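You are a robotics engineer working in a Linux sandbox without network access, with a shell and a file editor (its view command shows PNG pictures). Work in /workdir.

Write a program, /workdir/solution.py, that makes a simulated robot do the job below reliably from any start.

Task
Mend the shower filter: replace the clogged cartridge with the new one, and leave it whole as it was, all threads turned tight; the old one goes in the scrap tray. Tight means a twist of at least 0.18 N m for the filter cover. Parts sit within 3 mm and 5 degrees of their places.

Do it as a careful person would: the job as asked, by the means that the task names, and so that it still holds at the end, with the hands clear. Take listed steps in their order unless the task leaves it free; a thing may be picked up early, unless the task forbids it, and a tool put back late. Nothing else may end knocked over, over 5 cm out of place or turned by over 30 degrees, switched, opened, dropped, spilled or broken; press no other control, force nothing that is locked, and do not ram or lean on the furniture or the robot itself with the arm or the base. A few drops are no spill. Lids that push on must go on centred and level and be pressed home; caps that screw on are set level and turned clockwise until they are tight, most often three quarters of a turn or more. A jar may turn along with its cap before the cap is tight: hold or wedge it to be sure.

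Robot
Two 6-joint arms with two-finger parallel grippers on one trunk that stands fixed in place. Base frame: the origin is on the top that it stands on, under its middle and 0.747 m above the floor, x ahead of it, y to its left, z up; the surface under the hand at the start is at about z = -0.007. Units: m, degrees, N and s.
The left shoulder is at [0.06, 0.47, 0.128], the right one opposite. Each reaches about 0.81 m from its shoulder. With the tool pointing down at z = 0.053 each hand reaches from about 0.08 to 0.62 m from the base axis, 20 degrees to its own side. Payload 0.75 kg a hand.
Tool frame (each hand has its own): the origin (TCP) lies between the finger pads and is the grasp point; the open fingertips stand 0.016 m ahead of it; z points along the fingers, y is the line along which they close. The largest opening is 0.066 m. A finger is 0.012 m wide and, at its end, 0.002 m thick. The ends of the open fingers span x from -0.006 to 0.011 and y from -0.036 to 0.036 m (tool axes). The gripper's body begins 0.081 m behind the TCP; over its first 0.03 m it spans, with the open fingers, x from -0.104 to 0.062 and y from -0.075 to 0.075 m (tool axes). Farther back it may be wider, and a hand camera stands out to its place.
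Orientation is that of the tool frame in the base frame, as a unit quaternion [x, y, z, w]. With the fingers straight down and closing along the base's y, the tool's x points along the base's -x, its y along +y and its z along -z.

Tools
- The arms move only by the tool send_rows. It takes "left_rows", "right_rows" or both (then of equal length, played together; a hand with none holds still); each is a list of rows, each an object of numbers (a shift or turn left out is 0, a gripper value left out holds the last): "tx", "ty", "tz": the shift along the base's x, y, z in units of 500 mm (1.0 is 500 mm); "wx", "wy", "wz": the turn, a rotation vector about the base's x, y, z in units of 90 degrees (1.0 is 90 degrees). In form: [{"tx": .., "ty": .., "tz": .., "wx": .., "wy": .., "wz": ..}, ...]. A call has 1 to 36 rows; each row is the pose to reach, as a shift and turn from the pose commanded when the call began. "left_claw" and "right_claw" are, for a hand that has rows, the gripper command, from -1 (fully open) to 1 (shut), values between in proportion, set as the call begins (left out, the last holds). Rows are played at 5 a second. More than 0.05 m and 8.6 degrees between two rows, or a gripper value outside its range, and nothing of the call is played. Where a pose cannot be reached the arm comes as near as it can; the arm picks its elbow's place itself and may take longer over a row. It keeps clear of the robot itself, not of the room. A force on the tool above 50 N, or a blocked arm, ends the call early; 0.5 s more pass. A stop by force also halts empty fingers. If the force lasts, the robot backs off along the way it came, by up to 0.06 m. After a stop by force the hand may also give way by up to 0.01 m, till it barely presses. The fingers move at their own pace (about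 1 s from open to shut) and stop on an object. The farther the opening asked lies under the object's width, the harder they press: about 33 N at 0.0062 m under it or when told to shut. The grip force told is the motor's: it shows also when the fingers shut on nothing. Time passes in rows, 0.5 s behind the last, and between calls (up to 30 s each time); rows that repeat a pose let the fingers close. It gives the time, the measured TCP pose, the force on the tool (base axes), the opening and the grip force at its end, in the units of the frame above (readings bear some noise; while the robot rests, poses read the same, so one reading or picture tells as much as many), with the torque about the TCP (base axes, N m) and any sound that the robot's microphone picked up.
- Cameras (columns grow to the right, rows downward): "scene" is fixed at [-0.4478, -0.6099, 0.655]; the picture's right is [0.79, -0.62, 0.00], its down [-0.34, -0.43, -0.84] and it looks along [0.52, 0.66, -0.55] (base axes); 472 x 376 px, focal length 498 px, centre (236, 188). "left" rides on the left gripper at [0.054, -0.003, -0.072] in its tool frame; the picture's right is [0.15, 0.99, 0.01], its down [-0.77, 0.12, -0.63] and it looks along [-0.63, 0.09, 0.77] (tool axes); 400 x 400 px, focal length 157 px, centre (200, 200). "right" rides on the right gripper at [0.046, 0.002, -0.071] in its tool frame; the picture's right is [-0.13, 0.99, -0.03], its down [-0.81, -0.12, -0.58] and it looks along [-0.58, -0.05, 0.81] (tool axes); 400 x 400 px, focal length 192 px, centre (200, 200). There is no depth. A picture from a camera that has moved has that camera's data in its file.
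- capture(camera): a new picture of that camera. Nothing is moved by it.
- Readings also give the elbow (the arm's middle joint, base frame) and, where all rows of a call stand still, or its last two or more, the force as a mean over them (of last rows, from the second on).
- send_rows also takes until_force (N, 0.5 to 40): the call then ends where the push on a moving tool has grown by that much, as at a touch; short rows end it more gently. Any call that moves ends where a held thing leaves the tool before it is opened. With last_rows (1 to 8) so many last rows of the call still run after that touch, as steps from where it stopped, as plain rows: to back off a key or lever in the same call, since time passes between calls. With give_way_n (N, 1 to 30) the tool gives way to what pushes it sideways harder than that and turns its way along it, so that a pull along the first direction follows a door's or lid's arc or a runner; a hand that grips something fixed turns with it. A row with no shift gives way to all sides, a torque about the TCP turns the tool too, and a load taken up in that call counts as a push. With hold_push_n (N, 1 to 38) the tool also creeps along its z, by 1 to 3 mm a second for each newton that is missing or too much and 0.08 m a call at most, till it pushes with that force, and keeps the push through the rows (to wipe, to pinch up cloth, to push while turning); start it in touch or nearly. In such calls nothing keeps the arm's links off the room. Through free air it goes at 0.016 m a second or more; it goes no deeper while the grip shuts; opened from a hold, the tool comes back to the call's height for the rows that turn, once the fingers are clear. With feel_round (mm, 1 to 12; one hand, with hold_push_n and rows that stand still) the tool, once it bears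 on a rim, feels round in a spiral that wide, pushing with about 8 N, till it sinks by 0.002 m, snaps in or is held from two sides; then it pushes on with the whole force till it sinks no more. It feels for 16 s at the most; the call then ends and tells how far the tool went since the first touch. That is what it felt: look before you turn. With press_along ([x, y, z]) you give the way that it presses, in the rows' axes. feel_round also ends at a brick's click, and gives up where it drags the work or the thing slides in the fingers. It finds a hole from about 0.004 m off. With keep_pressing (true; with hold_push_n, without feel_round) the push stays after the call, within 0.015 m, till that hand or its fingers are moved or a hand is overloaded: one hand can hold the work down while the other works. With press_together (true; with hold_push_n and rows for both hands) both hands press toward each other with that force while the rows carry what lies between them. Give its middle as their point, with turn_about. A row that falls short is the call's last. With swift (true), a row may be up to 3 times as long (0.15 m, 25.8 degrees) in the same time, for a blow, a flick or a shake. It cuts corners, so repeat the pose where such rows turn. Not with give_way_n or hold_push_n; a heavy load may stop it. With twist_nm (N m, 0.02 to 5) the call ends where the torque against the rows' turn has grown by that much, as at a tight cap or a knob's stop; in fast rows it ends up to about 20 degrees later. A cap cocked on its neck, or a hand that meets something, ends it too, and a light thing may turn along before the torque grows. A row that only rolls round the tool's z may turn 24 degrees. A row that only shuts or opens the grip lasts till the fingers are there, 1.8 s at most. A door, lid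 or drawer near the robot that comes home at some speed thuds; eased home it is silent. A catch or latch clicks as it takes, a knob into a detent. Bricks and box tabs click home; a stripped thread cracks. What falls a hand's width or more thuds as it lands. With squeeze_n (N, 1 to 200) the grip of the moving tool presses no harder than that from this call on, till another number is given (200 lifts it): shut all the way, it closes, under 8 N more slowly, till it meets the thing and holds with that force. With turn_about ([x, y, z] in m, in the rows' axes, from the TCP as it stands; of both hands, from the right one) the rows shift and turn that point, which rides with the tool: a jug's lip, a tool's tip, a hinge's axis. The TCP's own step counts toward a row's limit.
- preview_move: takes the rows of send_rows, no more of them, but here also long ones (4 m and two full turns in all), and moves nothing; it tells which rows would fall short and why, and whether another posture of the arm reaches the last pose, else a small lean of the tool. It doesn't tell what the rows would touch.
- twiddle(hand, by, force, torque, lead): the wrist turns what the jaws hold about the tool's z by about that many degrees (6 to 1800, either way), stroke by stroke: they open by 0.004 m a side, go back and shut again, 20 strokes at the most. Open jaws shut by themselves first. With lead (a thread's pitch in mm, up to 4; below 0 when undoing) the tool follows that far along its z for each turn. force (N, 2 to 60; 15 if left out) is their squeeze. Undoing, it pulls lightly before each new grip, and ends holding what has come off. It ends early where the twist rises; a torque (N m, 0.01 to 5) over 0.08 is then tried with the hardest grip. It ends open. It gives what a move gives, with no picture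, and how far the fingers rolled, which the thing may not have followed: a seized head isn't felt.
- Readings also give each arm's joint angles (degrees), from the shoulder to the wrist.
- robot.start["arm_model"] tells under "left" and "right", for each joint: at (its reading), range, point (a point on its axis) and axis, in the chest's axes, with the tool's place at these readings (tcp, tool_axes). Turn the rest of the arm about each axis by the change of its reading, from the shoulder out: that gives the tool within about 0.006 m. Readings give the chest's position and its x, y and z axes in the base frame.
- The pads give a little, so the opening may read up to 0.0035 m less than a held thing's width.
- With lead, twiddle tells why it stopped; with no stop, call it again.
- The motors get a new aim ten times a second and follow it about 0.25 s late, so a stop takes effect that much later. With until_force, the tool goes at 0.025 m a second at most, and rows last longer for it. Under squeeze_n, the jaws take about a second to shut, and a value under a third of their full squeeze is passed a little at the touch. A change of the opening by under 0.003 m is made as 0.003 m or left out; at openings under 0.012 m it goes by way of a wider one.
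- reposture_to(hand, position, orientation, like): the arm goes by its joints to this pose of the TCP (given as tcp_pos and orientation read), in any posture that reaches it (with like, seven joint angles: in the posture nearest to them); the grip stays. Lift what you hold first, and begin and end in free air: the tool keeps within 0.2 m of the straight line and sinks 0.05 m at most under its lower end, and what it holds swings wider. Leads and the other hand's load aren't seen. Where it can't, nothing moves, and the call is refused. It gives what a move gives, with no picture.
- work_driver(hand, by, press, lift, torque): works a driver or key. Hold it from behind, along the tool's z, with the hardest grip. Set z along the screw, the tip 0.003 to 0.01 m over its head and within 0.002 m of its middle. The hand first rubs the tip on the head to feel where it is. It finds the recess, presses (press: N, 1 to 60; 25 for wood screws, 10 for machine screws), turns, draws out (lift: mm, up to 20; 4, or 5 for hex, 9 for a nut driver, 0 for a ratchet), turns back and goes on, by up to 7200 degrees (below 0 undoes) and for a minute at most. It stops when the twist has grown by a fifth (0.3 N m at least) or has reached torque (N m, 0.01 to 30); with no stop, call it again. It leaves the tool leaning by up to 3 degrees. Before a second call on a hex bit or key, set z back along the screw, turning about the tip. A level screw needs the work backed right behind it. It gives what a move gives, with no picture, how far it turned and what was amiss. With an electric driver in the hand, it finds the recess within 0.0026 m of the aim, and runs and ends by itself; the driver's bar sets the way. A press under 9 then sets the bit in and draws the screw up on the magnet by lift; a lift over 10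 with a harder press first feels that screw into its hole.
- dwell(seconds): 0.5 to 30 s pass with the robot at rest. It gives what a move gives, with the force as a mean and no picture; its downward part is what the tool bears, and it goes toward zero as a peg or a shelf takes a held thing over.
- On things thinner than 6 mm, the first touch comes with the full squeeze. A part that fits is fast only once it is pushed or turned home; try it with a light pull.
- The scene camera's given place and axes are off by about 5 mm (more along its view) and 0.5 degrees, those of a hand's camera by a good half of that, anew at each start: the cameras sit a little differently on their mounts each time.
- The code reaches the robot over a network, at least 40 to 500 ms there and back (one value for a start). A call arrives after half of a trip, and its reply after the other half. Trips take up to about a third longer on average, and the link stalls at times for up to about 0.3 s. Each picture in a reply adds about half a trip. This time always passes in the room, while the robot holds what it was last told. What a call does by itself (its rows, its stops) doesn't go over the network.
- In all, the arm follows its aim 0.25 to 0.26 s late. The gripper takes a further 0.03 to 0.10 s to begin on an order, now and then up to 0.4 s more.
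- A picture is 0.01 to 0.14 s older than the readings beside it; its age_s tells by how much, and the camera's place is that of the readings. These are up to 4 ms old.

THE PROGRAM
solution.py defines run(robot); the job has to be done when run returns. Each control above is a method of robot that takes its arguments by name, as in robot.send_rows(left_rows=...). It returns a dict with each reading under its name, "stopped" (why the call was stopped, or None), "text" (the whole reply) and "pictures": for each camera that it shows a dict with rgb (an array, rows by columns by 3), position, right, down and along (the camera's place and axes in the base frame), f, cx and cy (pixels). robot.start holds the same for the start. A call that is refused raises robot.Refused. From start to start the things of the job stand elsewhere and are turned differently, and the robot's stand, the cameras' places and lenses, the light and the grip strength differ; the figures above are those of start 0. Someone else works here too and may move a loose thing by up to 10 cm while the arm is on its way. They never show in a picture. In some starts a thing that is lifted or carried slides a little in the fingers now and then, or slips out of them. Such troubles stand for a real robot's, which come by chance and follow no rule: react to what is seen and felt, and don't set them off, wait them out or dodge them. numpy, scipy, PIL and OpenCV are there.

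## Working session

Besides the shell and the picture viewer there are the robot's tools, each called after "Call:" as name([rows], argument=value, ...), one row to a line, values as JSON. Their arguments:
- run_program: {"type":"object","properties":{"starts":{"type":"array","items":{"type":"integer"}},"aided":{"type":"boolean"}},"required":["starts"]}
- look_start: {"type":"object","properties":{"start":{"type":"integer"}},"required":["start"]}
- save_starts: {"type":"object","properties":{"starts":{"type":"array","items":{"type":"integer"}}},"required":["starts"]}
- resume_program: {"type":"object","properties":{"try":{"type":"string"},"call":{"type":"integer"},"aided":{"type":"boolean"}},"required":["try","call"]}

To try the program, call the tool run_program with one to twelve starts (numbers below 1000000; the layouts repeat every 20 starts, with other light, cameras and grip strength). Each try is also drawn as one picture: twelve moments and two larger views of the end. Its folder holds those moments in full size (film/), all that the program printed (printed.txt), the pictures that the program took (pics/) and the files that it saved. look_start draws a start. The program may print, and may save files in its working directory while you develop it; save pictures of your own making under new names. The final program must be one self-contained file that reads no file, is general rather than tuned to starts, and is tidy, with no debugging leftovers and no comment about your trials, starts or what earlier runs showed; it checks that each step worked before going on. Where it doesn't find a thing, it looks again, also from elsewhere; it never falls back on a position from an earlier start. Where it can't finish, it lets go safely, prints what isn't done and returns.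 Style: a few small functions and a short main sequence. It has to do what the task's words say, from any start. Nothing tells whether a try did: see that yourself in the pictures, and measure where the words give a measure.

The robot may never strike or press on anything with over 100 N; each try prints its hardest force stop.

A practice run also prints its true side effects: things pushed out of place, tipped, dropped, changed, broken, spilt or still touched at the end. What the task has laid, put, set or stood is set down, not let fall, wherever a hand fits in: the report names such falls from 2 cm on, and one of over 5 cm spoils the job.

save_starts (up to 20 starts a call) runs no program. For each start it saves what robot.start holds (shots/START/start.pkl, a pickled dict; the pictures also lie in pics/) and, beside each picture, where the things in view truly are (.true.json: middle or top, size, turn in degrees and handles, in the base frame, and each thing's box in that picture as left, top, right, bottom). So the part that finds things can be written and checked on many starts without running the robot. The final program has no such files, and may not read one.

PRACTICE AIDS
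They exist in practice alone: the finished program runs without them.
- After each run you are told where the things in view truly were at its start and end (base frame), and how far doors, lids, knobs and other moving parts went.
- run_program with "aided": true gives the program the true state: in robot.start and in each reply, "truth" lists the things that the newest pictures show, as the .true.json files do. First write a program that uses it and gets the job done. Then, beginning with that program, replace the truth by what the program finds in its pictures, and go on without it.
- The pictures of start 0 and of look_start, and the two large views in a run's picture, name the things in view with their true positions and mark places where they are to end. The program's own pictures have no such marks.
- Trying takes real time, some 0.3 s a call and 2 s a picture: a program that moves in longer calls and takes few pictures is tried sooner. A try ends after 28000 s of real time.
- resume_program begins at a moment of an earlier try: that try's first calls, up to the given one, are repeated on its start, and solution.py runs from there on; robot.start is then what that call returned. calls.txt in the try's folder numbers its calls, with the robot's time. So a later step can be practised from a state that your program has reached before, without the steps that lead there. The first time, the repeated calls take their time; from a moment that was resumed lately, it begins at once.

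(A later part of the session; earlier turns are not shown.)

View /workdir/tmp/a.png

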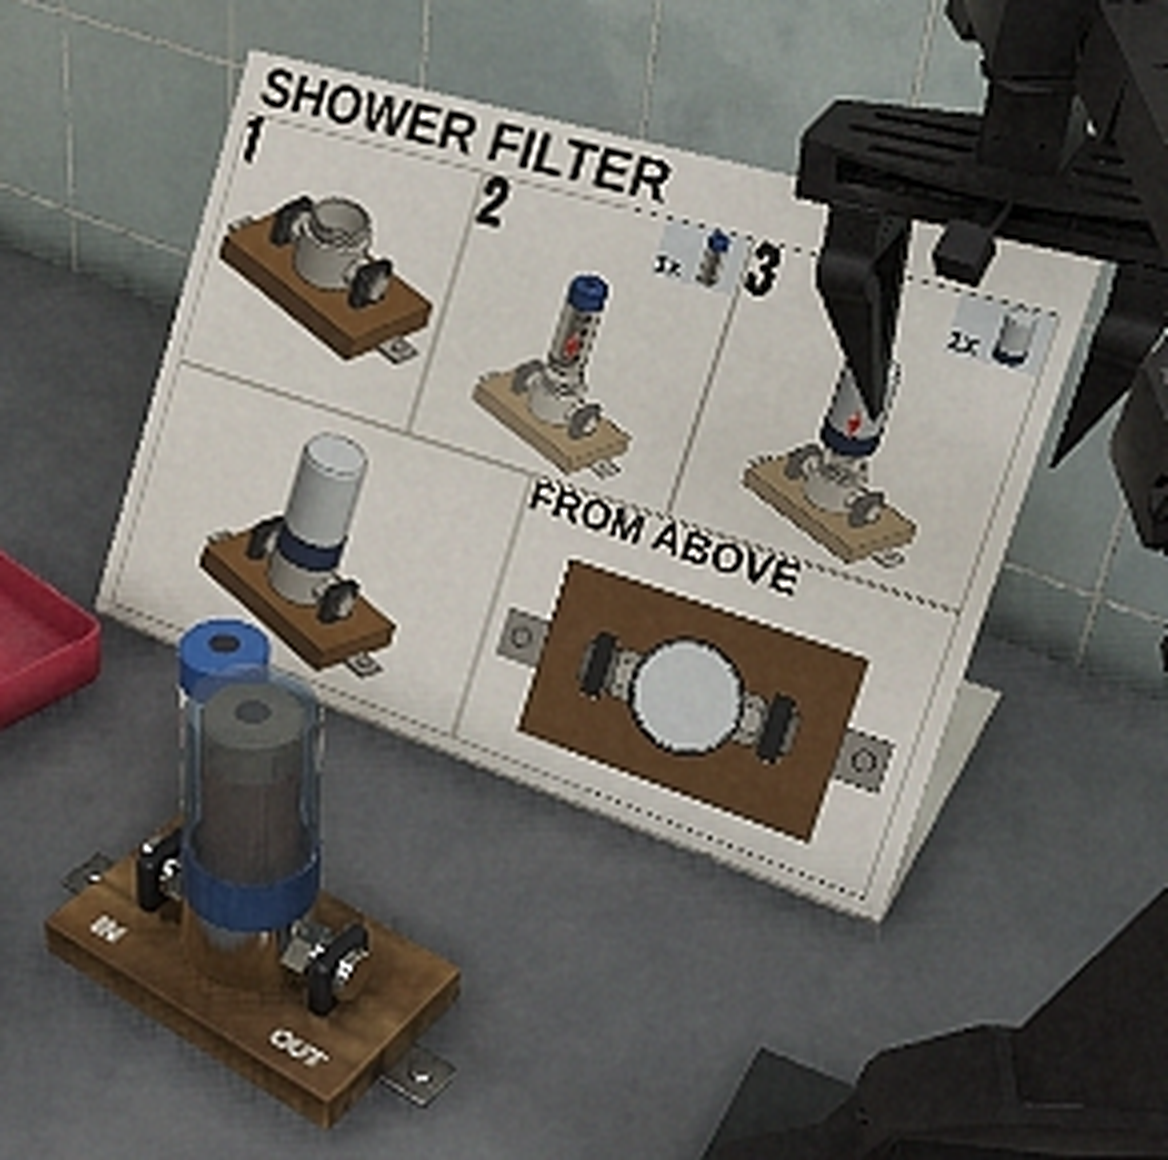

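View /workdir/tmp/c.png

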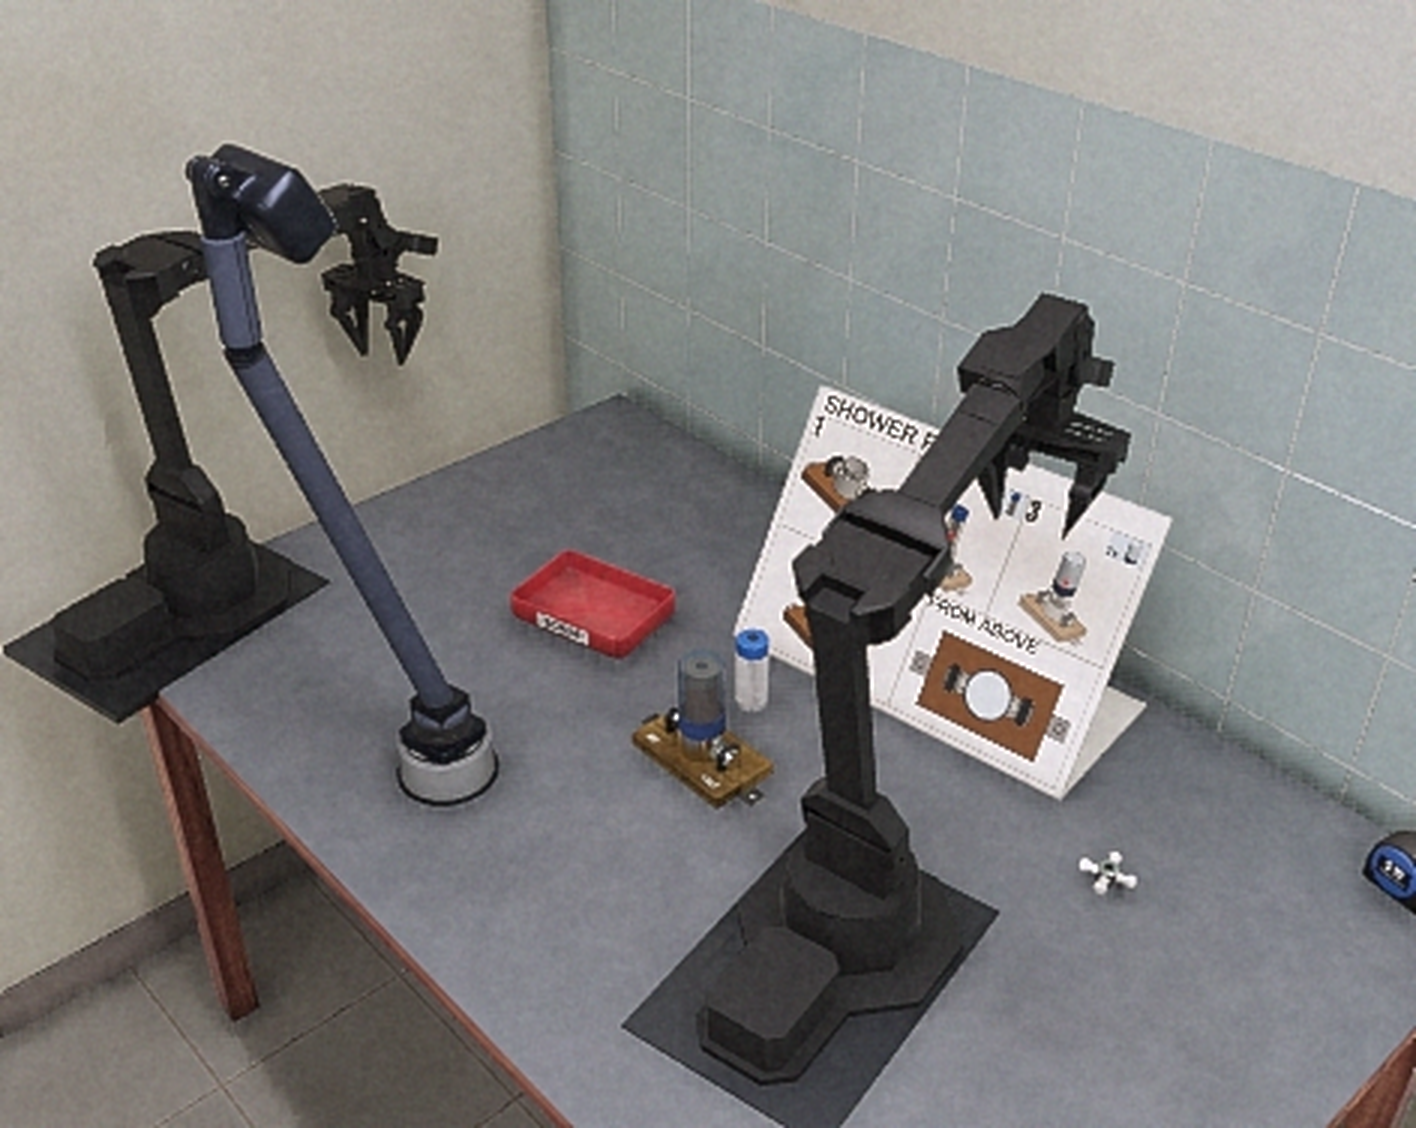

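```bash
cd /workdir && mkdir -p dev && cat > dev/lib0.py <<'EOF'
import pickle
import numpy as np
from scipy.spatial.transform import Rotation as Rot

DOWN = np.diag([-1.0, 1.0, -1.0])
SH = {"left": np.array([0.06, 0.47, 0.128]), "right": np.array([0.06, -0.47, 0.128])}
LOG = []

def ori(yaw, lean=0.0):
    return Rot.from_euler("z", yaw, degrees=True).as_matrix() @ Rot.from_euler("y", -lean, degrees=True).as_matrix() @ DOWN

def azim(hand, p):
    d = np.asarray(p)[:2] - SH[hand][:2]
    return np.degrees(np.arctan2(d[1], d[0]))

def thing(r, name):
    for t in r.get("truth", {}).get("things", []) if isinstance(r.get("truth"), dict) else r.get("truth", []):
        if t["name"] == name:
            return t

class Arm:
    def __init__(s, robot, hand):
        s.robot, s.hand = robot, hand
        s.take(robot.start, "start")
        s.cp, s.cR = s.p.copy(), s.R.copy()
    def take(s, r, tag):
        s.r = r
        LOG.append((tag, r))
        s.p = np.array(r[s.hand + "_tcp_pos"]); s.R = Rot.from_quat(r[s.hand + "_orientation"]).as_matrix()
        h = s.hand
        if tag != "start":
            print(tag, "t", r["clock"], "p", s.p, "err", np.round((s.p - s.cp) * 1000, 1), "rerr", np.round(Rot.from_matrix(s.R @ s.cR.T).as_rotvec(degrees=True), 2),
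              "F", r[h + "_force"], "M", r[h + "_moment"], "op", r[h + "_opening"], r[h + "_grasp_force"], "q", r[h + "_joint angles"], "stop", r["stopped"], list(r.get("pictures", {})))
        return r
    def go(s, p, R=None, step=0.04, turn=8.0, hold=0, claw=None, tag="go", **kw):
        R = s.cR if R is None else R
        p = np.asarray(p, float)
        d = p - s.cp; w = Rot.from_matrix(R @ s.cR.T).as_rotvec(degrees=True)
        n = int(max(1, np.ceil(np.linalg.norm(d) / step), np.ceil(np.linalg.norm(w) / turn)))
        fr = [(i + 1) / n for i in range(n)] + [1.0] * hold
        rows = [dict(zip(("tx", "ty", "tz", "wx", "wy", "wz"), map(float, np.r_[d * f / 0.5, w * f / 90]))) for f in fr]
        a = {s.hand + "_rows": rows, **kw}
        if claw is not None: a[s.hand + "_claw"] = claw
        r = s.robot.send_rows(**a)
        s.cp, s.cR = p.copy(), R.copy()
        return s.take(r, tag)
    def snap(s, cam=None):
        r = s.robot.capture(camera=cam or s.hand)
        LOG.append(("cap", r))
        return r

def dump():
    pickle.dump(LOG, open("log.pkl", "wb"))
EOF
cat dev/lib0.py > solution.py; cat >> solution.py <<'EOF'

def run(robot):
    try:
        print(robot.start["truth"])
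        c = thing(robot.start, "filter cover")
        P = np.array(c["centre"]); top = c["foot_top_z"][1]
        a = Arm(robot, "right")
        az = azim("right", P)
        u = np.array([np.cos(np.radians(az)), np.sin(np.radians(az)), 0])
        r = a.go([P[0], P[1], 0.28] - 0.15 * u, ori(az), hold=2)
        print(r["text"]); print(r.keys())
        r = a.snap(); print(r["text"]); print(r.keys()); print(r.get("truth"))
        a.snap("scene")
        for off, z, dy in [(0.08, 0.24, 0), (0, 0.24, 0), (0, top + 0.05, 0), (0, top + 0.03, 0), (0, top + 0.03, 45), (0, top + 0.03, 90), (0, top + 0.03, 0), (0, top + 0.03, -45), (0, top + 0.03, -90), (0, top + 0.03, -160)]:
            a.go([P[0], P[1], z] - off * u, ori(az + dy), hold=2)
            r = a.snap()
            print(thing(r, "filter cover"))
        a.snap("scene")
        print(robot.preview_move(right_rows=[{"tz": 0.5}])["text"])
    finally:
        dump()
EOF
```

```text
(no output)
```

Call:
run_program(starts=[0], aided=true)

```text
start 0: the program ran to its end; ended at 35 s after 25 calls; force stops 0; side effects: none; picture: runs/003_start0/film.png
truly, at the start (base frame, m): new cartridge middle [0.019, -0.307, 0.046], turned 38.0 degrees; filter cover middle [0.1, -0.052, 0.1], turned 127.0 degrees; clogged cartridge middle [0.1, -0.052, 0.089], turned -91.0 degrees; tape measure middle [0.489, -0.614, 0.029], turned -130.0 degrees; scrap tray middle [0.148, 0.252, 0.01], turned -92.0 degrees; leaflet middle [0.391, 0.072, 0.121], turned -109.0 degrees
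truly, at the end (base frame, m): new cartridge middle [0.019, -0.307, 0.046], turned 38.0 degrees; filter cover middle [0.1, -0.052, 0.1], turned 127.0 degrees; clogged cartridge middle [0.1, -0.052, 0.089], turned -91.0 degrees; leaflet middle [0.391, 0.072, 0.121], turned -109.0 degrees; scrap tray middle [0.148, 0.252, 0.01], turned -92.0 degrees
.052   0.1822] err [0.5 0.  3.2] rerr [ 0.18  0.32 -0.13] F [-0.7, 0.9, 3.9] M [-0.34, -0.06, -0.03] op 0.0661 0.2 q [84.3, 12.0, 0.0, 83.2, 0.3, 84.7, -0.1] stop None []
{'name': 'filter cover', 'centre': [0.1, -0.052, 0.1], 'size': [0.059, 0.059, 0.099], 'yaw': 127.0, 'tilt': 0, 'foot_top_z': [0.05, 0.149]}
go t 15.9 p [ 0.1005 -0.0537  0.1784] err [ 0.5 -1.7 -0.6] rerr [-0.59  0.91 -0.1 ] F [-1.5, -10.2, -3.9] M [0.33, -0.13, 0.02] op 0.0661 0.0 q [84.1, 12.3, 0.0, 83.5, 0.7, 84.9, -45.4] stop None []
{'name': 'filter cover', 'centre': [0.1, -0.052, 0.1], 'size': [0.059, 0.059, 0.099], 'yaw': 127.0, 'tilt': 0, 'foot_top_z': [0.05, 0.149]}
go t 19.1 p [ 0.0999 -0.0541  0.1784] err [-0.1 -2.1 -0.6] rerr [-1.21  0.98 -0.26] F [0.1, -2.0, 1.4] M [-0.3, 0.15, -0.02] op 0.0661 0.1 q [84.1, 12.7, 0.0, 83.0, 0.8, 85.6, -90.3] stop None []
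{'name': 'filter cover', 'centre': [0.1, -0.052, 0.1], 'size': [0.059, 0.059, 0.099], 'yaw': 127.0, 'tilt': 0, 'foot_top_z': [0.05, 0.149]}
go t 23.3 p [ 0.1011 -0.0523  0.1746] err [ 1.1 -0.3 -4.4] rerr [-0.63  0.35  0.04] F [1.4, 7.7, 1.0] M [-0.2, 0.15, -0.01] op 0.0661 0.2 q [84.3, 12.7, 0.0, 83.7, 0.3, 84.3, -0.4] stop None []
{'name': 'filter cover', 'centre': [0.1, -0.052, 0.1], 'size': [0.059, 0.059, 0.099], 'yaw': 127.0, 'tilt': 0, 'foot_top_z': [0.05, 0.149]}
go t 26.3 p [ 0.1005 -0.052   0.1734] err [ 0.5  0.  -5.6] rerr [-0.61 -0.34  0.2 ] F [-0.4, 2.7, -2.2] M [0.23, 0.08, 0.08] op 0.0661 0.1 q [84.7, 12.7, 0.0, 83.9, -0.5, 84.0, 45.0] stop None []
{'name': 'filter cover', 'centre': [0.1, -0.052, 0.1], 'size': [0.059, 0.059, 0.099], 'yaw': 127.0, 'tilt': 0, 'foot_top_z': [0.05, 0.149]}
go t 29.4 p [ 0.1003 -0.0536  0.1741] err [ 0.3 -1.6 -4.9] rerr [-1.19 -0.86  0.08] F [0.0, -6.1, -4.7] M [0.26, 0.07, 0.0] op 0.0661 0.0 q [84.9, 12.7, 0.0, 83.8, -0.9, 84.6, 90.4] stop None []
{'name': 'filter cover', 'centre': [0.1, -0.052, 0.1], 'size': [0.059, 0.059, 0.099], 'yaw': 127.0, 'tilt': 0, 'foot_top_z': [0.05, 0.149]}
go t 33.0 p [ 0.0989 -0.0544  0.1783] err [-1.1 -2.4 -0.7] rerr [-1.75 -0.39  0.42] F [-1.2, -9.2, -3.4] M [0.26, -0.08, 0.03] op 0.0661 0.1 q [84.9, 12.8, 0.0, 82.8, -0.6, 86.0, 160.0] stop None []
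{'name': 'filter cover', 'centre': [0.1, -0.052, 0.1], 'size': [0.059, 0.059, 0.099], 'yaw': 127.0, 'tilt': 0, 'foot_top_z': [0.05, 0.149]}
right hand would fall short: row 1 (row 1: joint 5 at its end (1 is at the shoulder); short by 0.082 m and 0.0 degrees; no clear posture reaches the last pose from here)
```

```bash
cd /workdir && ls -R runs/003_start0 | head -70; head -c 5000 runs/003_start0/printed.txt; cat runs/003_start0/calls.txt | cut -c1-200 | head
```

```text
runs/003_start0:
calls.txt
film
film.png
log.pkl
pics
printed.txt
solution.py

runs/003_start0/film:
00_0s.png
01_4s.png
02_4s.png
03_11s.png
04_16s.png
05_16s.png
06_23s.png
07_23s.png
08_29s.png
09_34s.png
10_34s.png
11_35s.png

runs/003_start0/pics:
000_left.json
000_left.png
000_right.json
000_right.png
000_scene.json
000_scene.png
002_right.json
002_right.png
003_scene.json
003_scene.png
005_right.json
005_right.png
007_right.json
007_right.png
010_right.json
010_right.png
012_right.json
012_right.png
015_right.json
015_right.png
017_right.json
017_right.png
020_right.json
020_right.png
022_right.json
022_right.png
025_right.json
025_right.png
027_right.json
027_right.png
028_scene.json
028_scene.png
[{'name': 'new cartridge', 'centre': [0.019, -0.307, 0.046], 'size': [0.042, 0.042, 0.106], 'yaw': 38.0, 'tilt': 0, 'foot_top_z': [-0.007, 0.099]}, {'name': 'filter cover', 'centre': [0.1, -0.052, 0.1], 'size': [0.059, 0.059, 0.099], 'yaw': 127.0, 'tilt': 0, 'foot_top_z': [0.05, 0.149]}, {'name': 'clogged cartridge', 'centre': [0.1, -0.052, 0.089], 'size': [0.042, 0.042, 0.106], 'yaw': -91.0, 'tilt': 0, 'foot_top_z': [0.036, 0.142]}, {'name': 'tape measure', 'centre': [0.489, -0.614, 0.029], 'size': [0.077, 0.034, 0.072], 'yaw': -130.0, 'tilt': 1, 'foot_top_z': [-0.007, 0.066]}, {'name': 'scrap tray',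 'centre': [0.148, 0.252, 0.01], 'size': [0.155, 0.127, 0.033], 'yaw': -92.0, 'tilt': 0, 'foot_top_z': [-0.007, 0.026]}, {'name': 'leaflet', 'centre': [0.391, 0.072, 0.121], 'size': [0.404, 0.185, 0.255], 'yaw': -109.0, 'tilt': 0, 'foot_top_z': [-0.007, 0.249]}]
go t 3.3 p [ 0.0846 -0.2017  0.2798] err [-1.1 -0.4 -0.2] rerr [ 0.25  0.23 -0.21] F [-0.8, -5.0, -5.4] M [0.32, -0.14, -0.07] op 0.0661 0.2 q [84.5, -16.3, 0.0, 97.4, 0.3, 98.9, 0.3] stop None []
clock: 3.3
left_tcp_pos: [0.3958, 0.4695, 0.255]
left_orientation: [0.0, 1.0, 0.001, -0.008]
left_force: [-2.1, -0.7, -1.2]
left_mean force: [-1.89, -0.11, -1.54]
left_moment: [-0.02, -0.24, -0.03]
left_opening: 0.0661
left_grasp_force: 0.1
left_joint angles: [0.2, -3.7, 0.0, 89.3, -0.1, 95.4, 0.1]
left_elbow: [0.1, 0.4699, 0.4309]
right_tcp_pos: [0.0846, -0.2017, 0.2798]
right_orientation: [-0.671, 0.741, 0.003, 0.0]
right_force: [-0.8, -5.0, -5.4]
right_mean force: [-0.91, -5.87, -5.75]
right_moment: [0.32, -0.14, -0.07]
right_opening: 0.0661
right_grasp_force: 0.2
right_joint angles: [84.5, -16.3, 0.0, 97.4, 0.3, 98.9, 0.3]
right_elbow: [0.057, -0.4969, 0.4329]
right joints allow a turn about the tool's z of: [170.0, -170.0]
chest position: [0.0, -0.0001, 0.128]
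chest axes: [[1.0, 0.0, 0.0], [0.0, 1.0, 0.0], [0.0, 0.0, 1.0]]
dict_keys(['stopped', 'text', 'clock', 'left_tcp_pos', 'left_orientation', 'left_force', 'left_mean force', 'left_moment', 'left_opening', 'left_grasp_force', 'left_joint angles', 'left_elbow', 'right_tcp_pos', 'right_orientation', 'right_force', 'right_mean force', 'right_moment', 'right_opening', 'right_grasp_force', 'right_joint angles', 'right_elbow', "right joints allow a turn about the tool's z of", 'chest position', 'chest axes', 'truth', 'pictures'])
taken
dict_keys(['stopped', 'text', 'taken', 'truth', 'pictures'])
[{'name': 'new cartridge', 'centre': [0.019, -0.307, 0.046], 'size': [0.042, 0.042, 0.106], 'yaw': 38.0, 'tilt': 0, 'foot_top_z': [-0.007, 0.099]}, {'name': 'filter cover', 'centre': [0.1, -0.052, 0.1], 'size': [0.059, 0.059, 0.099], 'yaw': 127.0, 'tilt': 0, 'foot_top_z': [0.05, 0.149]}, {'name': 'clogged cartridge', 'centre': [0.1, -0.052, 0.089], 'size': [0.042, 0.042, 0.106], 'yaw': -91.0, 'tilt': 0, 'foot_top_z': [0.036, 0.142]}, {'name': 'scrap', 'top': [0.148, 0.252, -0.003], 'size': [0.149, 0.121], 'yaw': -92.0}, {'name': 'scrap tray', 'centre': [0.148, 0.252, 0.01], 'size': [0.155, 0.127, 0.033], 'yaw': -92.0, 'tilt': 0, 'foot_top_z': [-0.007, 0.026]}, {'name': 'leaflet', 'centre': [0.391, 0.072, 0.121], 'size': [0.404, 0.185, 0.255], 'yaw': -109.0, 'tilt': 0, 'foot_top_z': [-0.007, 0.249]}]
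go t 6.3 p [ 0.0918 -0.1343  0.2409] err [-0.6 -2.7  0.9] rerr [-0.31  0.34 -0.21] F [-0.3, -7.3, -3.3] M [-0.34, -0.07, -0.01] op 0.0661 0.1 q [84.4, -4.0, 0.0, 92.2, 0.3, 92.2, 0.1] stop None []
{'name': 'filter cover', 'centre': [0.1, -0.052, 0.1], 'size': [0.059, 0.059, 0.099], 'yaw': 127.0, 'tilt': 0, 'foot_top_z': [0.05, 0.149]}
go t 8.5 p [ 0.1005 -0.0529  0.2398] err [ 0.5 -0.9 -0.2] rerr [ 0.02  0.32 -0.13] F [-1.0, -10.2, -5.4] M [0.31, -0.15, 0.0] op 0.0661 0.1 q [84.3, 12.0, 0.0, 72.2, 0.3, 95.8, -0.1] stop None []
{'name': 'filter cover', 'centre': [0.1, -0.052, 0.1], 'size': [0.059, 0.059, 0.099], 'yaw': 127.0, 'tilt': 0, 'foot_top_z': [0.05, 0.149]}
go t 10.8 p [ 0.1004 -0.0522  0.1993] err [ 0.4 -0.2  0.3] rerr [-0.15  0.33 -0.13] F [0.7, 4.6, 4.1] M [-0.32, -0.07, 0.01] op 0.0661 0.1 q [84.4, 12.0, 0.0, 79.9, 0.3, 88.3, -0.1] stop None []
{'name': 'filter cover', 'centre': [0.1, -0.052, 0.1], 'size': [0.059, 0.059, 0.099], 'yaw': 127.0, 'tilt': 0, 'foot_top_z': [0.05, 0.149]}
go t 12.9 p [ 0.1005 -0.052   0.1822] err [0.5 0.  3.2] rerr [ 0.18  0.32 -0.13] F [-0.7, 0.9, 3.9] M [-0.34, -0.06, -0.03] op 0.0661 0.2 q [84.3, 12.0, 0.0, 83.2, 0.3, 84.7, -0.1] stop None []
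{'name': 'filter cover', 'centre': [0.1, -0.052, 0.1], 'size': [0.059, 0.059, 0.099], 'yaw': 127.0, 'tilt': 0, 'foot_top_z': [0.05, 0.149]}
go t 15.9 p [ 0.1005 -0.0537  0.1784] err [ 0.5 -1.7 -0.6] rerr [-0.59  0.91 -0.1 ] F [-1.5, -10.2, -3.9] M [0.33, -0.13, 0.02] op 0.0661 0.0 q [84.1, 12.3, 0.0, 83.5, 0.7, 84.9, -45.4] stop None []
{'name': 'filter cover', 'centre': [0.1, -0.052, 0.1], 'size': [0.059, 0.059, 0.099], 'yaw': 127.0, 'tilt': 0, 'foot_top_z': [0.05, 0.149]}
go t 19.1 p [ 0.0999 -0.0541  0.1784] err [-0.1 -2.1 -0.6] rerr [-1.211 3.3 s send_rows
2 3.7 s capture
3 4.3 s capture
4 6.3 s send_rows
5 6.7 s capture
6 8.5 s send_rows
7 8.9 s capture
8 10.8 s send_rows
9 11.2 s capture
10 12.9 s send_rows
```

View /workdir/runs/003_start0/film.png

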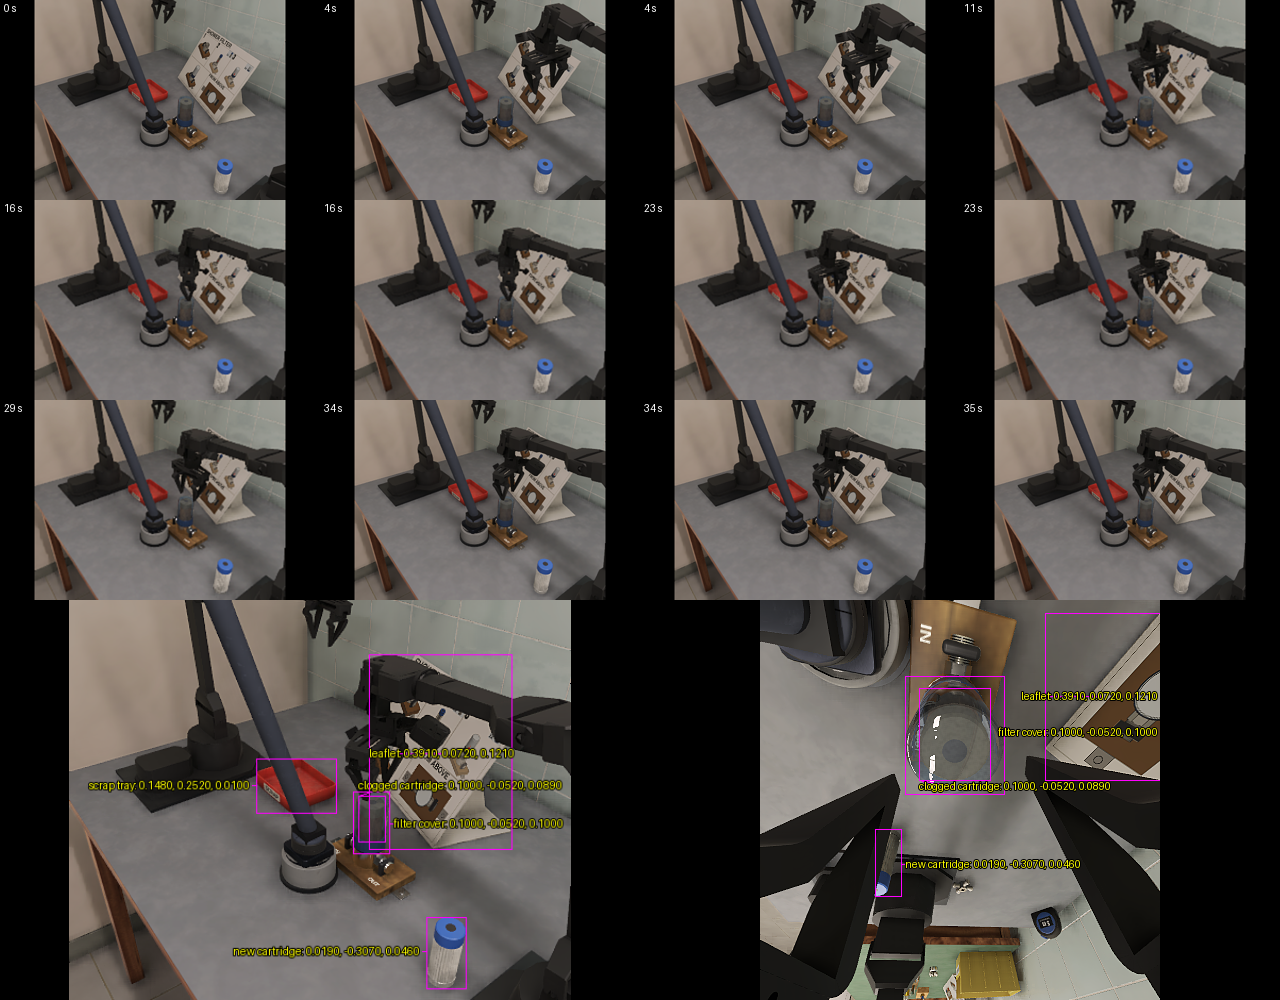

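```bash
cd /workdir && cat > dev/sheet.py <<'EOF'
import sys,glob,os
from PIL import Image, ImageDraw
def sheet(files,out,cols=4,scale=1.0):
    ims=[Image.open(f).convert('RGB') for f in files]
    w=int(max(i.width for i in ims)*scale); h=int(max(i.height for i in ims)*scale)
    S=Image.new('RGB',(w*cols,h*((len(ims)+cols-1)//cols)))
    for k,(f,i) in enumerate(zip(files,ims)):
        i=i.resize((int(i.width*scale),int(i.height*scale)),Image.LANCZOS)
        ImageDraw.Draw(i).text((3,3),os.path.basename(f)[:-4],fill='yellow'); S.paste(i,((k%cols)*w,(k//cols)*h))
    S.save(out)
if __name__=='__main__':
    sheet(sys.argv[3:],'/workdir/tmp/s.png',int(sys.argv[1]),float(sys.argv[2]))
EOF
python3 dev/sheet.py 4 1 runs/003_start0/pics/0{02,05,07,10,12,17,22,25}_right.png
```

```text
(no output)
```

View /workdir/tmp/s.png

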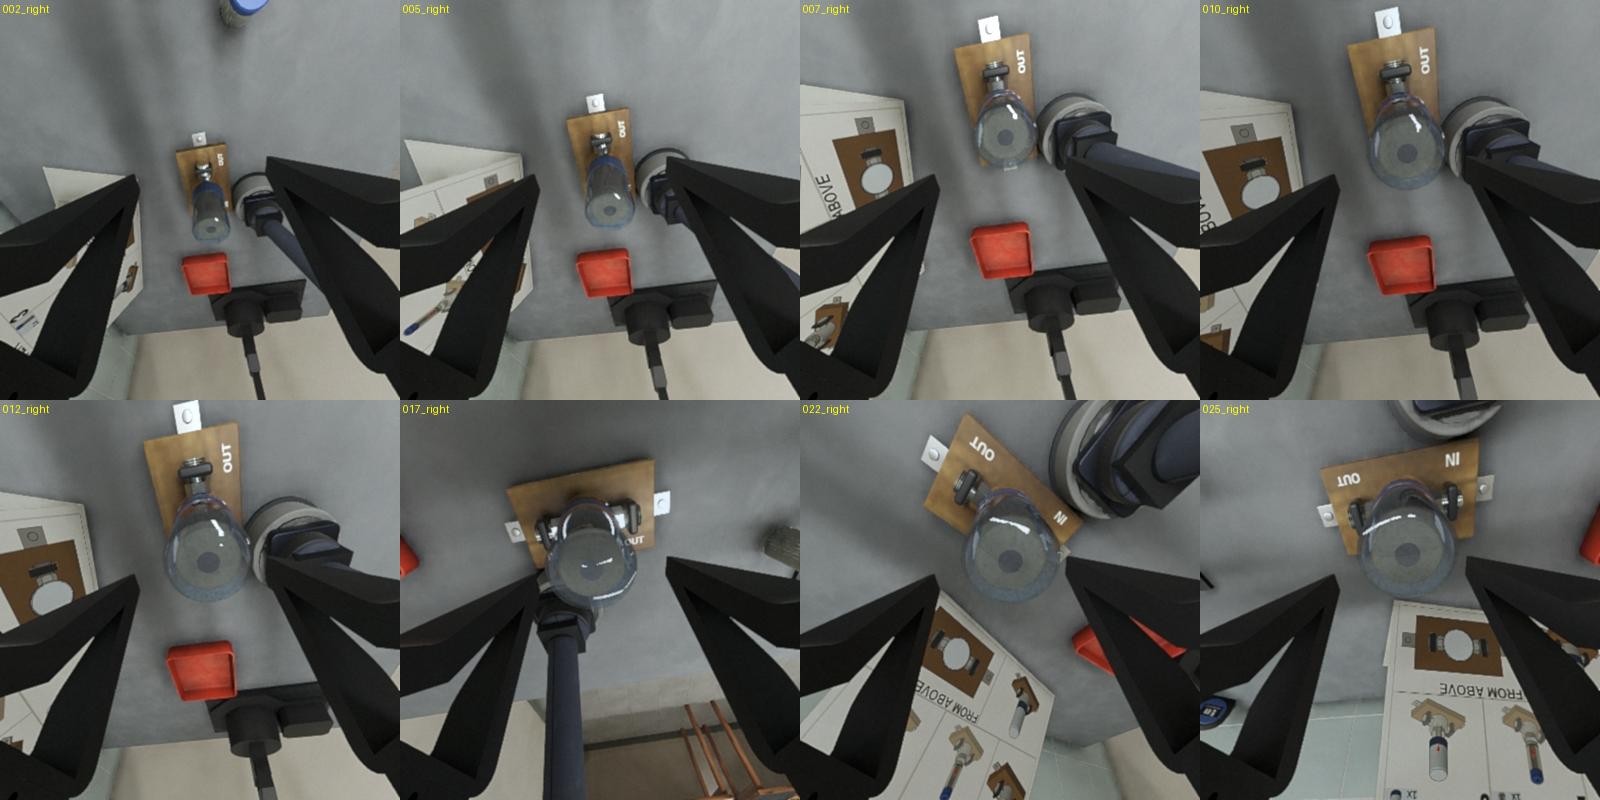

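```bash
cd /workdir && cat > dev/viz.py <<'EOF'
import numpy as np, cv2, pickle
def proj(p,X):
    d=np.asarray(X,float)-p['position']
    z=d@p['along']
    return np.stack([p['cx']+p['f']*(d@p['right'])/z,p['cy']+p['f']*(d@p['down'])/z],-1)
def circ(c,r,z,n=60):
    t=np.linspace(0,2*np.pi,n)
    return np.stack([c[0]+r*np.cos(t),c[1]+r*np.sin(t),z+0*t],1)
def big(p,k):
    return cv2.resize(np.ascontiguousarray(p['rgb'][...,::-1]),None,fx=k,fy=k,interpolation=cv2.INTER_CUBIC)
def line(im,uv,k,col):
    cv2.polylines(im,[np.round(uv*k*16).astype(np.int32)],False,col,1,cv2.LINE_AA,4)
def tile(ims,cols):
    h=max(i.shape[0] for i in ims); w=max(i.shape[1] for i in ims)
    S=np.zeros((h*((len(ims)+cols-1)//cols),w*cols,3),np.uint8)
    for k,i in enumerate(ims):
        if i.ndim==2: i=np.dstack([i]*3)
        S[(k//cols)*h:(k//cols)*h+i.shape[0],(k%cols)*w:(k%cols)*w+i.shape[1]]=i
    return S
def pics(run,cam):
    L=pickle.load(open(run+'/log.pkl','rb')); out=[]; last=None
    for tag,r in L:
        if 'clock' in r: last=r
        if cam in r.get('pictures',{}): out.append((r['pictures'][cam],last,r.get('truth')))
    return out
EOF
cd dev && python3 -c "
from viz import *
P=pics('../runs/003_start0','right')
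ims=[]
for i in (1,2,5,7,10,11):
    p=P[i][0]; k=3
    im=big(p,k)
    c=[0.1,-0.052]
    line(im,proj(p,circ(c,0.021,0.142)),k,(0,255,0)); line(im,proj(p,circ(c,0.0295,0.05)),k,(0,255,255));line(im,proj(p,circ(c,0.0295,0.149)),k,(0,0,255))
    line(im,proj(p,circ([0,0],0.05,-0.007)),k,(255,0,255))
    T=np.array([[1,1],[1,-1],[-1,-1],[-1,1],[1,1]])*[0.127/2,0.155/2]+[0.148,0.252]
    line(im,proj(p,np.c_[T,[0.026]*5]),k,(0,255,0))
    ims.append(im[150:950,340:860])
cv2.imwrite('../tmp/a.png',tile(ims,3))
"
```

```text
(no output)
```

View /workdir/tmp/a.png

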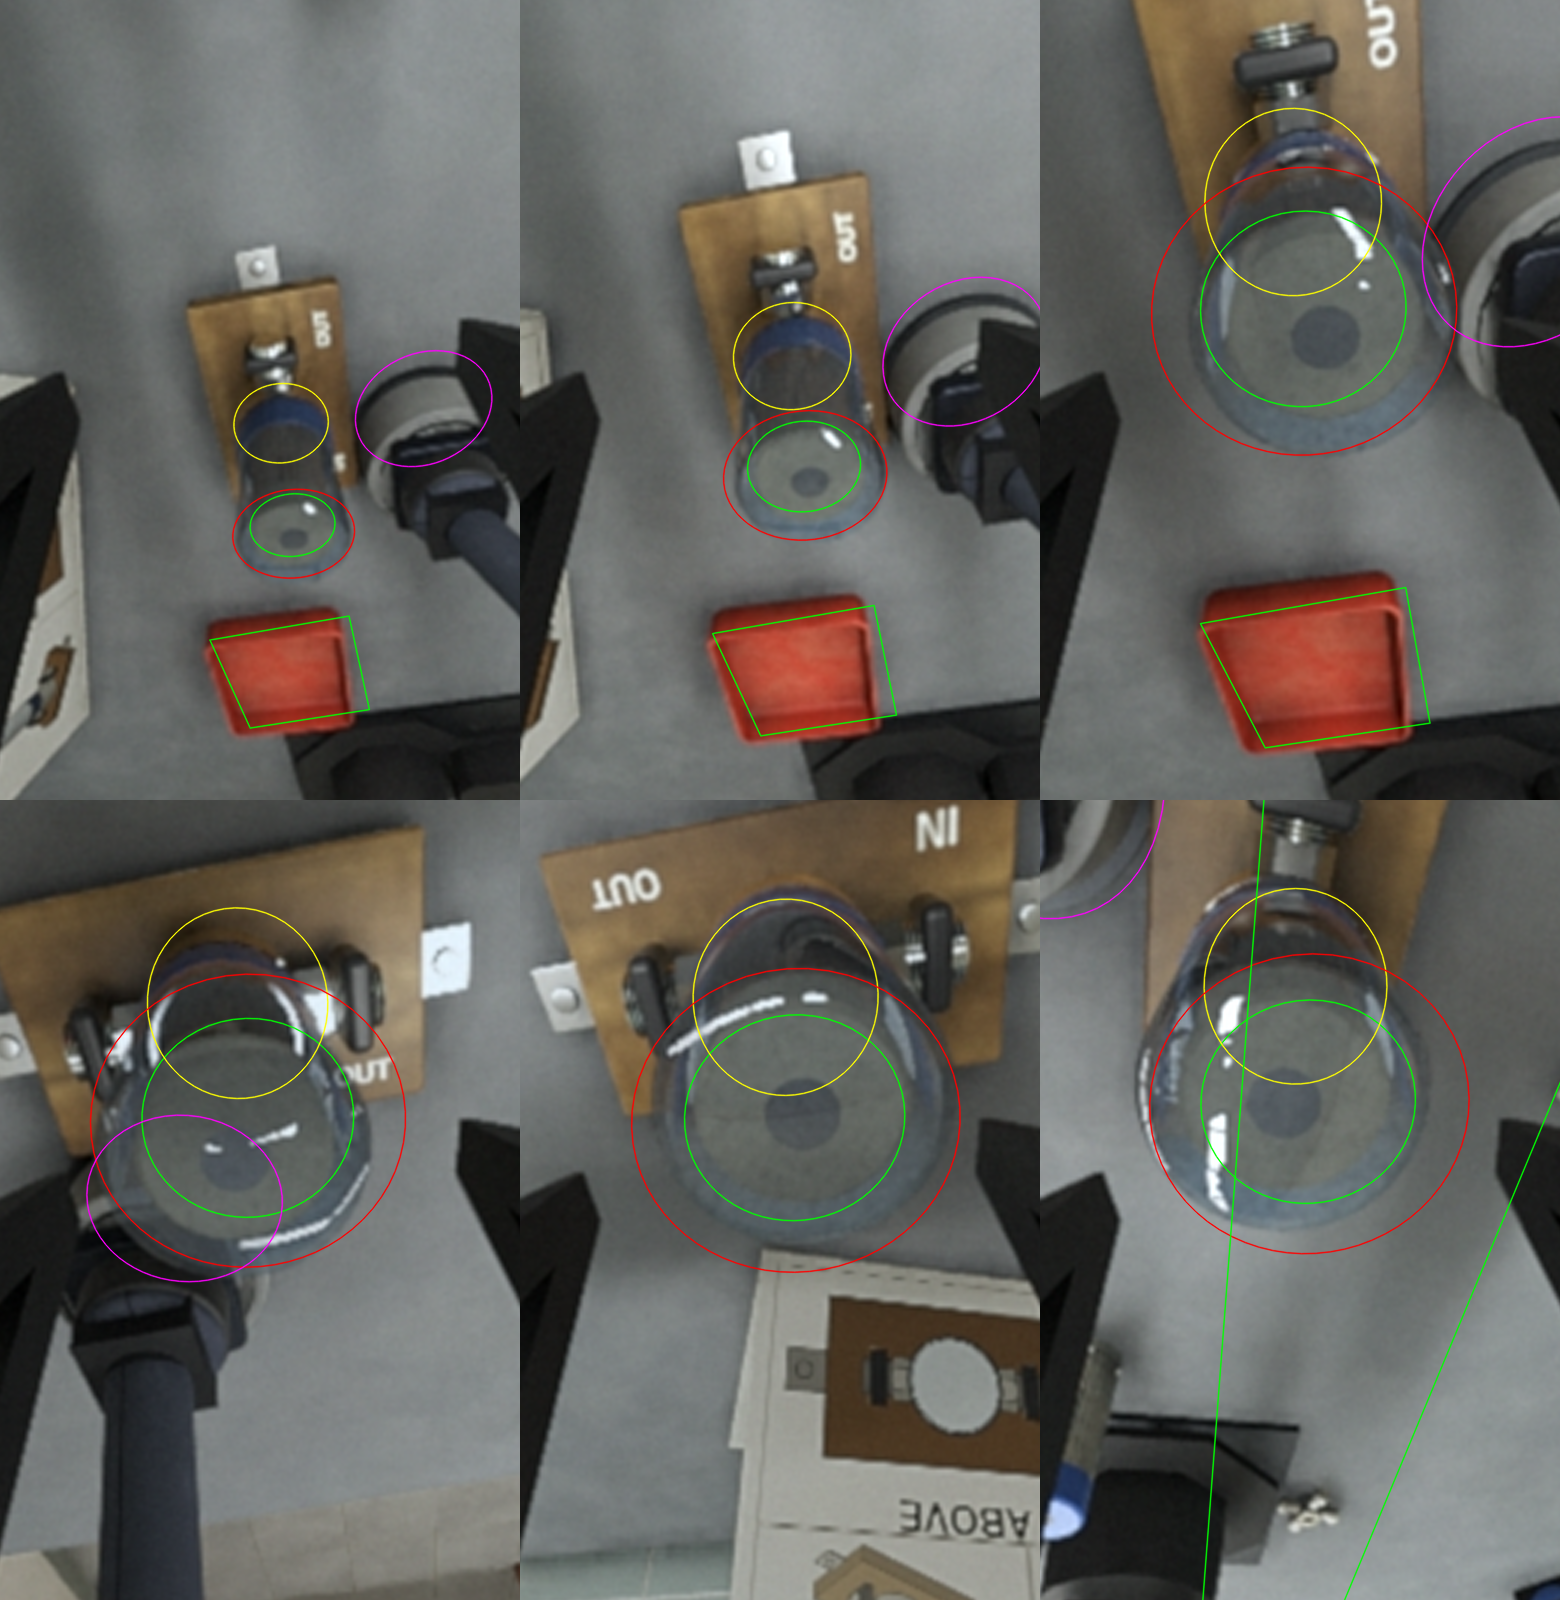

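```bash
cd /workdir && cat >> dev/lib0.py <<'EOF'

import cv2
from scipy import ndimage as ndi
def proj(p, X):
    d = np.asarray(X, float) - p['position']
    z = d @ p['along']
    return np.stack([p['cx'] + p['f'] * (d @ p['right']) / z, p['cy'] + p['f'] * (d @ p['down']) / z], -1)

def find_hole(p, c, z, r=0.007, half=0.03, res=0.0004):
    g = np.arange(-half, half, res)
    X, Y = np.meshgrid(c[0] + g, c[1] + g)
    uv = proj(p, np.stack([X, Y, z + 0 * X], -1)).astype(np.float32) - 0.5
    im = cv2.remap(p['rgb'].astype(np.float32), uv[..., 0], uv[..., 1], cv2.INTER_LINEAR)
    L = ndi.gaussian_filter(np.log(im.sum(-1) + 10), 1.5)
    gy, gx = np.gradient(L)
    m = np.hypot(gx, gy); gx, gy = gx / (m + 0.01), gy / (m + 0.01)
    S = np.zeros_like(L)
    for t in np.linspace(0, 2 * np.pi, 32, endpoint=False):
        S += ndi.shift(gx * np.cos(t) + gy * np.sin(t), (-r / res * np.sin(t), -r / res * np.cos(t)), order=1)
    i = np.unravel_index(S.argmax(), S.shape)
    print("hole", X[i], Y[i], S[i] / 32)
    return np.array([X[i], Y[i]])

def settle(a, p, R=None, n=2):
    p = np.asarray(p, float)
    a.go(p, R, hold=1)
    for _ in range(n):
        if np.linalg.norm(p - a.p) < 0.0012: break
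        a.go(a.cp + 0.8 * (p - a.p), hold=1, tag="settle")
def tr(r, *names):
    for n in names: print("   ", thing(r, n))
EOF
cat dev/lib0.py > solution.py; cat >> solution.py <<'EOF'

def run(robot):
    try:
        c = thing(robot.start, "filter cover"); o = thing(robot.start, "clogged cartridge")
        P = np.array(c["centre"]); top = c["foot_top_z"][1]
        a = Arm(robot, "right")
        az = azim("right", P)
        a.go([P[0], P[1], 0.24], ori(az), hold=0)
        a.go([P[0], P[1], top + 0.03], ori(az), hold=2)
        h = find_hole(a.snap()["pictures"]["right"], P, o["foot_top_z"][1])
        settle(a, [*h, top + 0.025])
        h = find_hole(a.snap()["pictures"]["right"], P, o["foot_top_z"][1])
        settle(a, [*h, top - 0.02])
        a.snap()
        r = a.go(a.cp, claw=1, squeeze_n=20, tag="shut"); tr(r, "filter cover")
        a.snap()
        for k in range(4):
            r = a.take(robot.twiddle(hand="right", by=-360, force=25, lead=-3), "twiddle")
            print("\n".join(l for l in r["text"].split("\n") if not l.startswith(("left", "chest"))))
            tr(r, "filter cover")
            a.snap()
            if r["right_grasp_force"] > 5: break
    finally:
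        dump()
EOF
```

```text
(no output)
```

Call:
run_program(starts=[0], aided=true)

```text
start 0: the program ran to its end; ended at 284 s after 19 calls; force stops 0; side effects: the hand isn't clear of sf spent; picture: runs/004_start0/film.png
truly, at the start (base frame, m): new cartridge middle [0.019, -0.307, 0.046], turned 38.0 degrees; filter cover middle [0.1, -0.052, 0.1], turned 127.0 degrees; clogged cartridge middle [0.1, -0.052, 0.089], turned -91.0 degrees; tape measure middle [0.489, -0.614, 0.029], turned -130.0 degrees; scrap tray middle [0.148, 0.252, 0.01], turned -92.0 degrees; leaflet middle [0.391, 0.072, 0.121], turned -109.0 degrees
truly, at the end (base frame, m): new cartridge middle [0.019, -0.307, 0.046], turned 38.0 degrees; filter cover middle [0.1, -0.053, 0.104], turned -15.0 degrees; clogged cartridge middle [0.1, -0.052, 0.089], turned -91.0 degrees; leaflet middle [0.391, 0.072, 0.121], turned -109.0 degrees; scrap tray middle [0.148, 0.252, 0.01], turned -92.0 degrees
int angles: [85.2, 15.2, 0.0, 90.1, -0.3, 75.1, -169.6]
right_elbow: [0.071, -0.334, 0.402]
fingers rolled: -172.0
strokes: 5
    {'name': 'filter cover', 'centre': [0.1, -0.052, 0.101], 'size': [0.059, 0.059, 0.099], 'yaw': -62.0, 'tilt': 0, 'foot_top_z': [0.052, 0.151]}
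twiddle t 149.0 p [ 0.0963 -0.0483  0.119 ] err [ 0.6 -1.5 -8.1] rerr [ -1.7    0.95 147.92] F [-0.5, 0.7, 1.3] M [-0.09, 0.13, -0.05] op 0.0661 0.1 q [85.6, 15.6, 0.0, 90.3, -1.1, 75.0, -146.7] stop None []
clock: 149.0
right_tcp_pos: [0.0963, -0.0483, 0.119]
right_orientation: [0.897, 0.442, 0.004, 0.012]
right_force: [-0.5, 0.7, 1.3]
right_mean force: [0.01, 0.71, 0.39]
right_moment: [-0.09, 0.13, -0.05]
right_opening: 0.0661
right_grasp_force: 0.1
right_joint angles: [85.6, 15.6, 0.0, 90.3, -1.1, 75.0, -146.7]
right_elbow: [0.0709, -0.3331, 0.401]
fingers rolled: -198.0
strokes: 4
    {'name': 'filter cover', 'centre': [0.1, -0.052, 0.103], 'size': [0.059, 0.059, 0.099], 'yaw': 137.0, 'tilt': 0, 'foot_top_z': [0.054, 0.152]}
twiddle t 218.8 p [ 0.0934 -0.0478  0.1021] err [ -2.3  -1.  -25. ] rerr [ -3.27   2.54 177.31] F [0.4, -0.6, 3.2] M [-0.14, 0.15, -0.08] op 0.0661 0.0 q [86.5, 17.0, 0.0, 91.7, -2.3, 72.9, -174.8] stop None []
clock: 218.8
right_tcp_pos: [0.0934, -0.0478, 0.1021]
right_orientation: [0.755, 0.655, 0.004, 0.023]
right_force: [0.4, -0.6, 3.2]
right_mean force: [0.13, -1.79, 3.25]
right_moment: [-0.14, 0.15, -0.08]
right_opening: 0.0661
right_grasp_force: 0.0
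right_joint angles: [86.5, 17.0, 0.0, 91.7, -2.3, 72.9, -174.8]
right_elbow: [0.069, -0.3261, 0.398]
fingers rolled: -63.0
strokes: 4
    {'name': 'filter cover', 'centre': [0.1, -0.052, 0.104], 'size': [0.059, 0.059, 0.099], 'yaw': -164.0, 'tilt': 0, 'foot_top_z': [0.054, 0.153]}
twiddle t 283.5 p [ 0.0953 -0.0486  0.1093] err [ -0.4  -1.8 -17.8] rerr [ -4.26   2.04 159.06] F [0.2, -2.3, -0.2] M [-0.05, 0.13, -0.04] op 0.0661 0.2 q [86.5, 16.6, 0.0, 90.8, -2.9, 74.5, -156.3] stop None []
clock: 283.5
right_tcp_pos: [0.0953, -0.0486, 0.1093]
right_orientation: [0.849, 0.527, 0.011, 0.027]
right_force: [0.2, -2.3, -0.2]
right_mean force: [0.13, -1.17, 0.12]
right_moment: [-0.05, 0.13, -0.04]
right_opening: 0.0661
right_grasp_force: 0.2
right_joint angles: [86.5, 16.6, 0.0, 90.8, -2.9, 74.5, -156.3]
right_elbow: [0.069, -0.327, 0.3981]
fingers rolled: -132.0
strokes: 4
    {'name': 'filter cover', 'centre': [0.1, -0.053, 0.104], 'size': [0.059, 0.059, 0.099], 'yaw': -15.0, 'tilt': 0, 'foot_top_z': [0.055, 0.153]}
```

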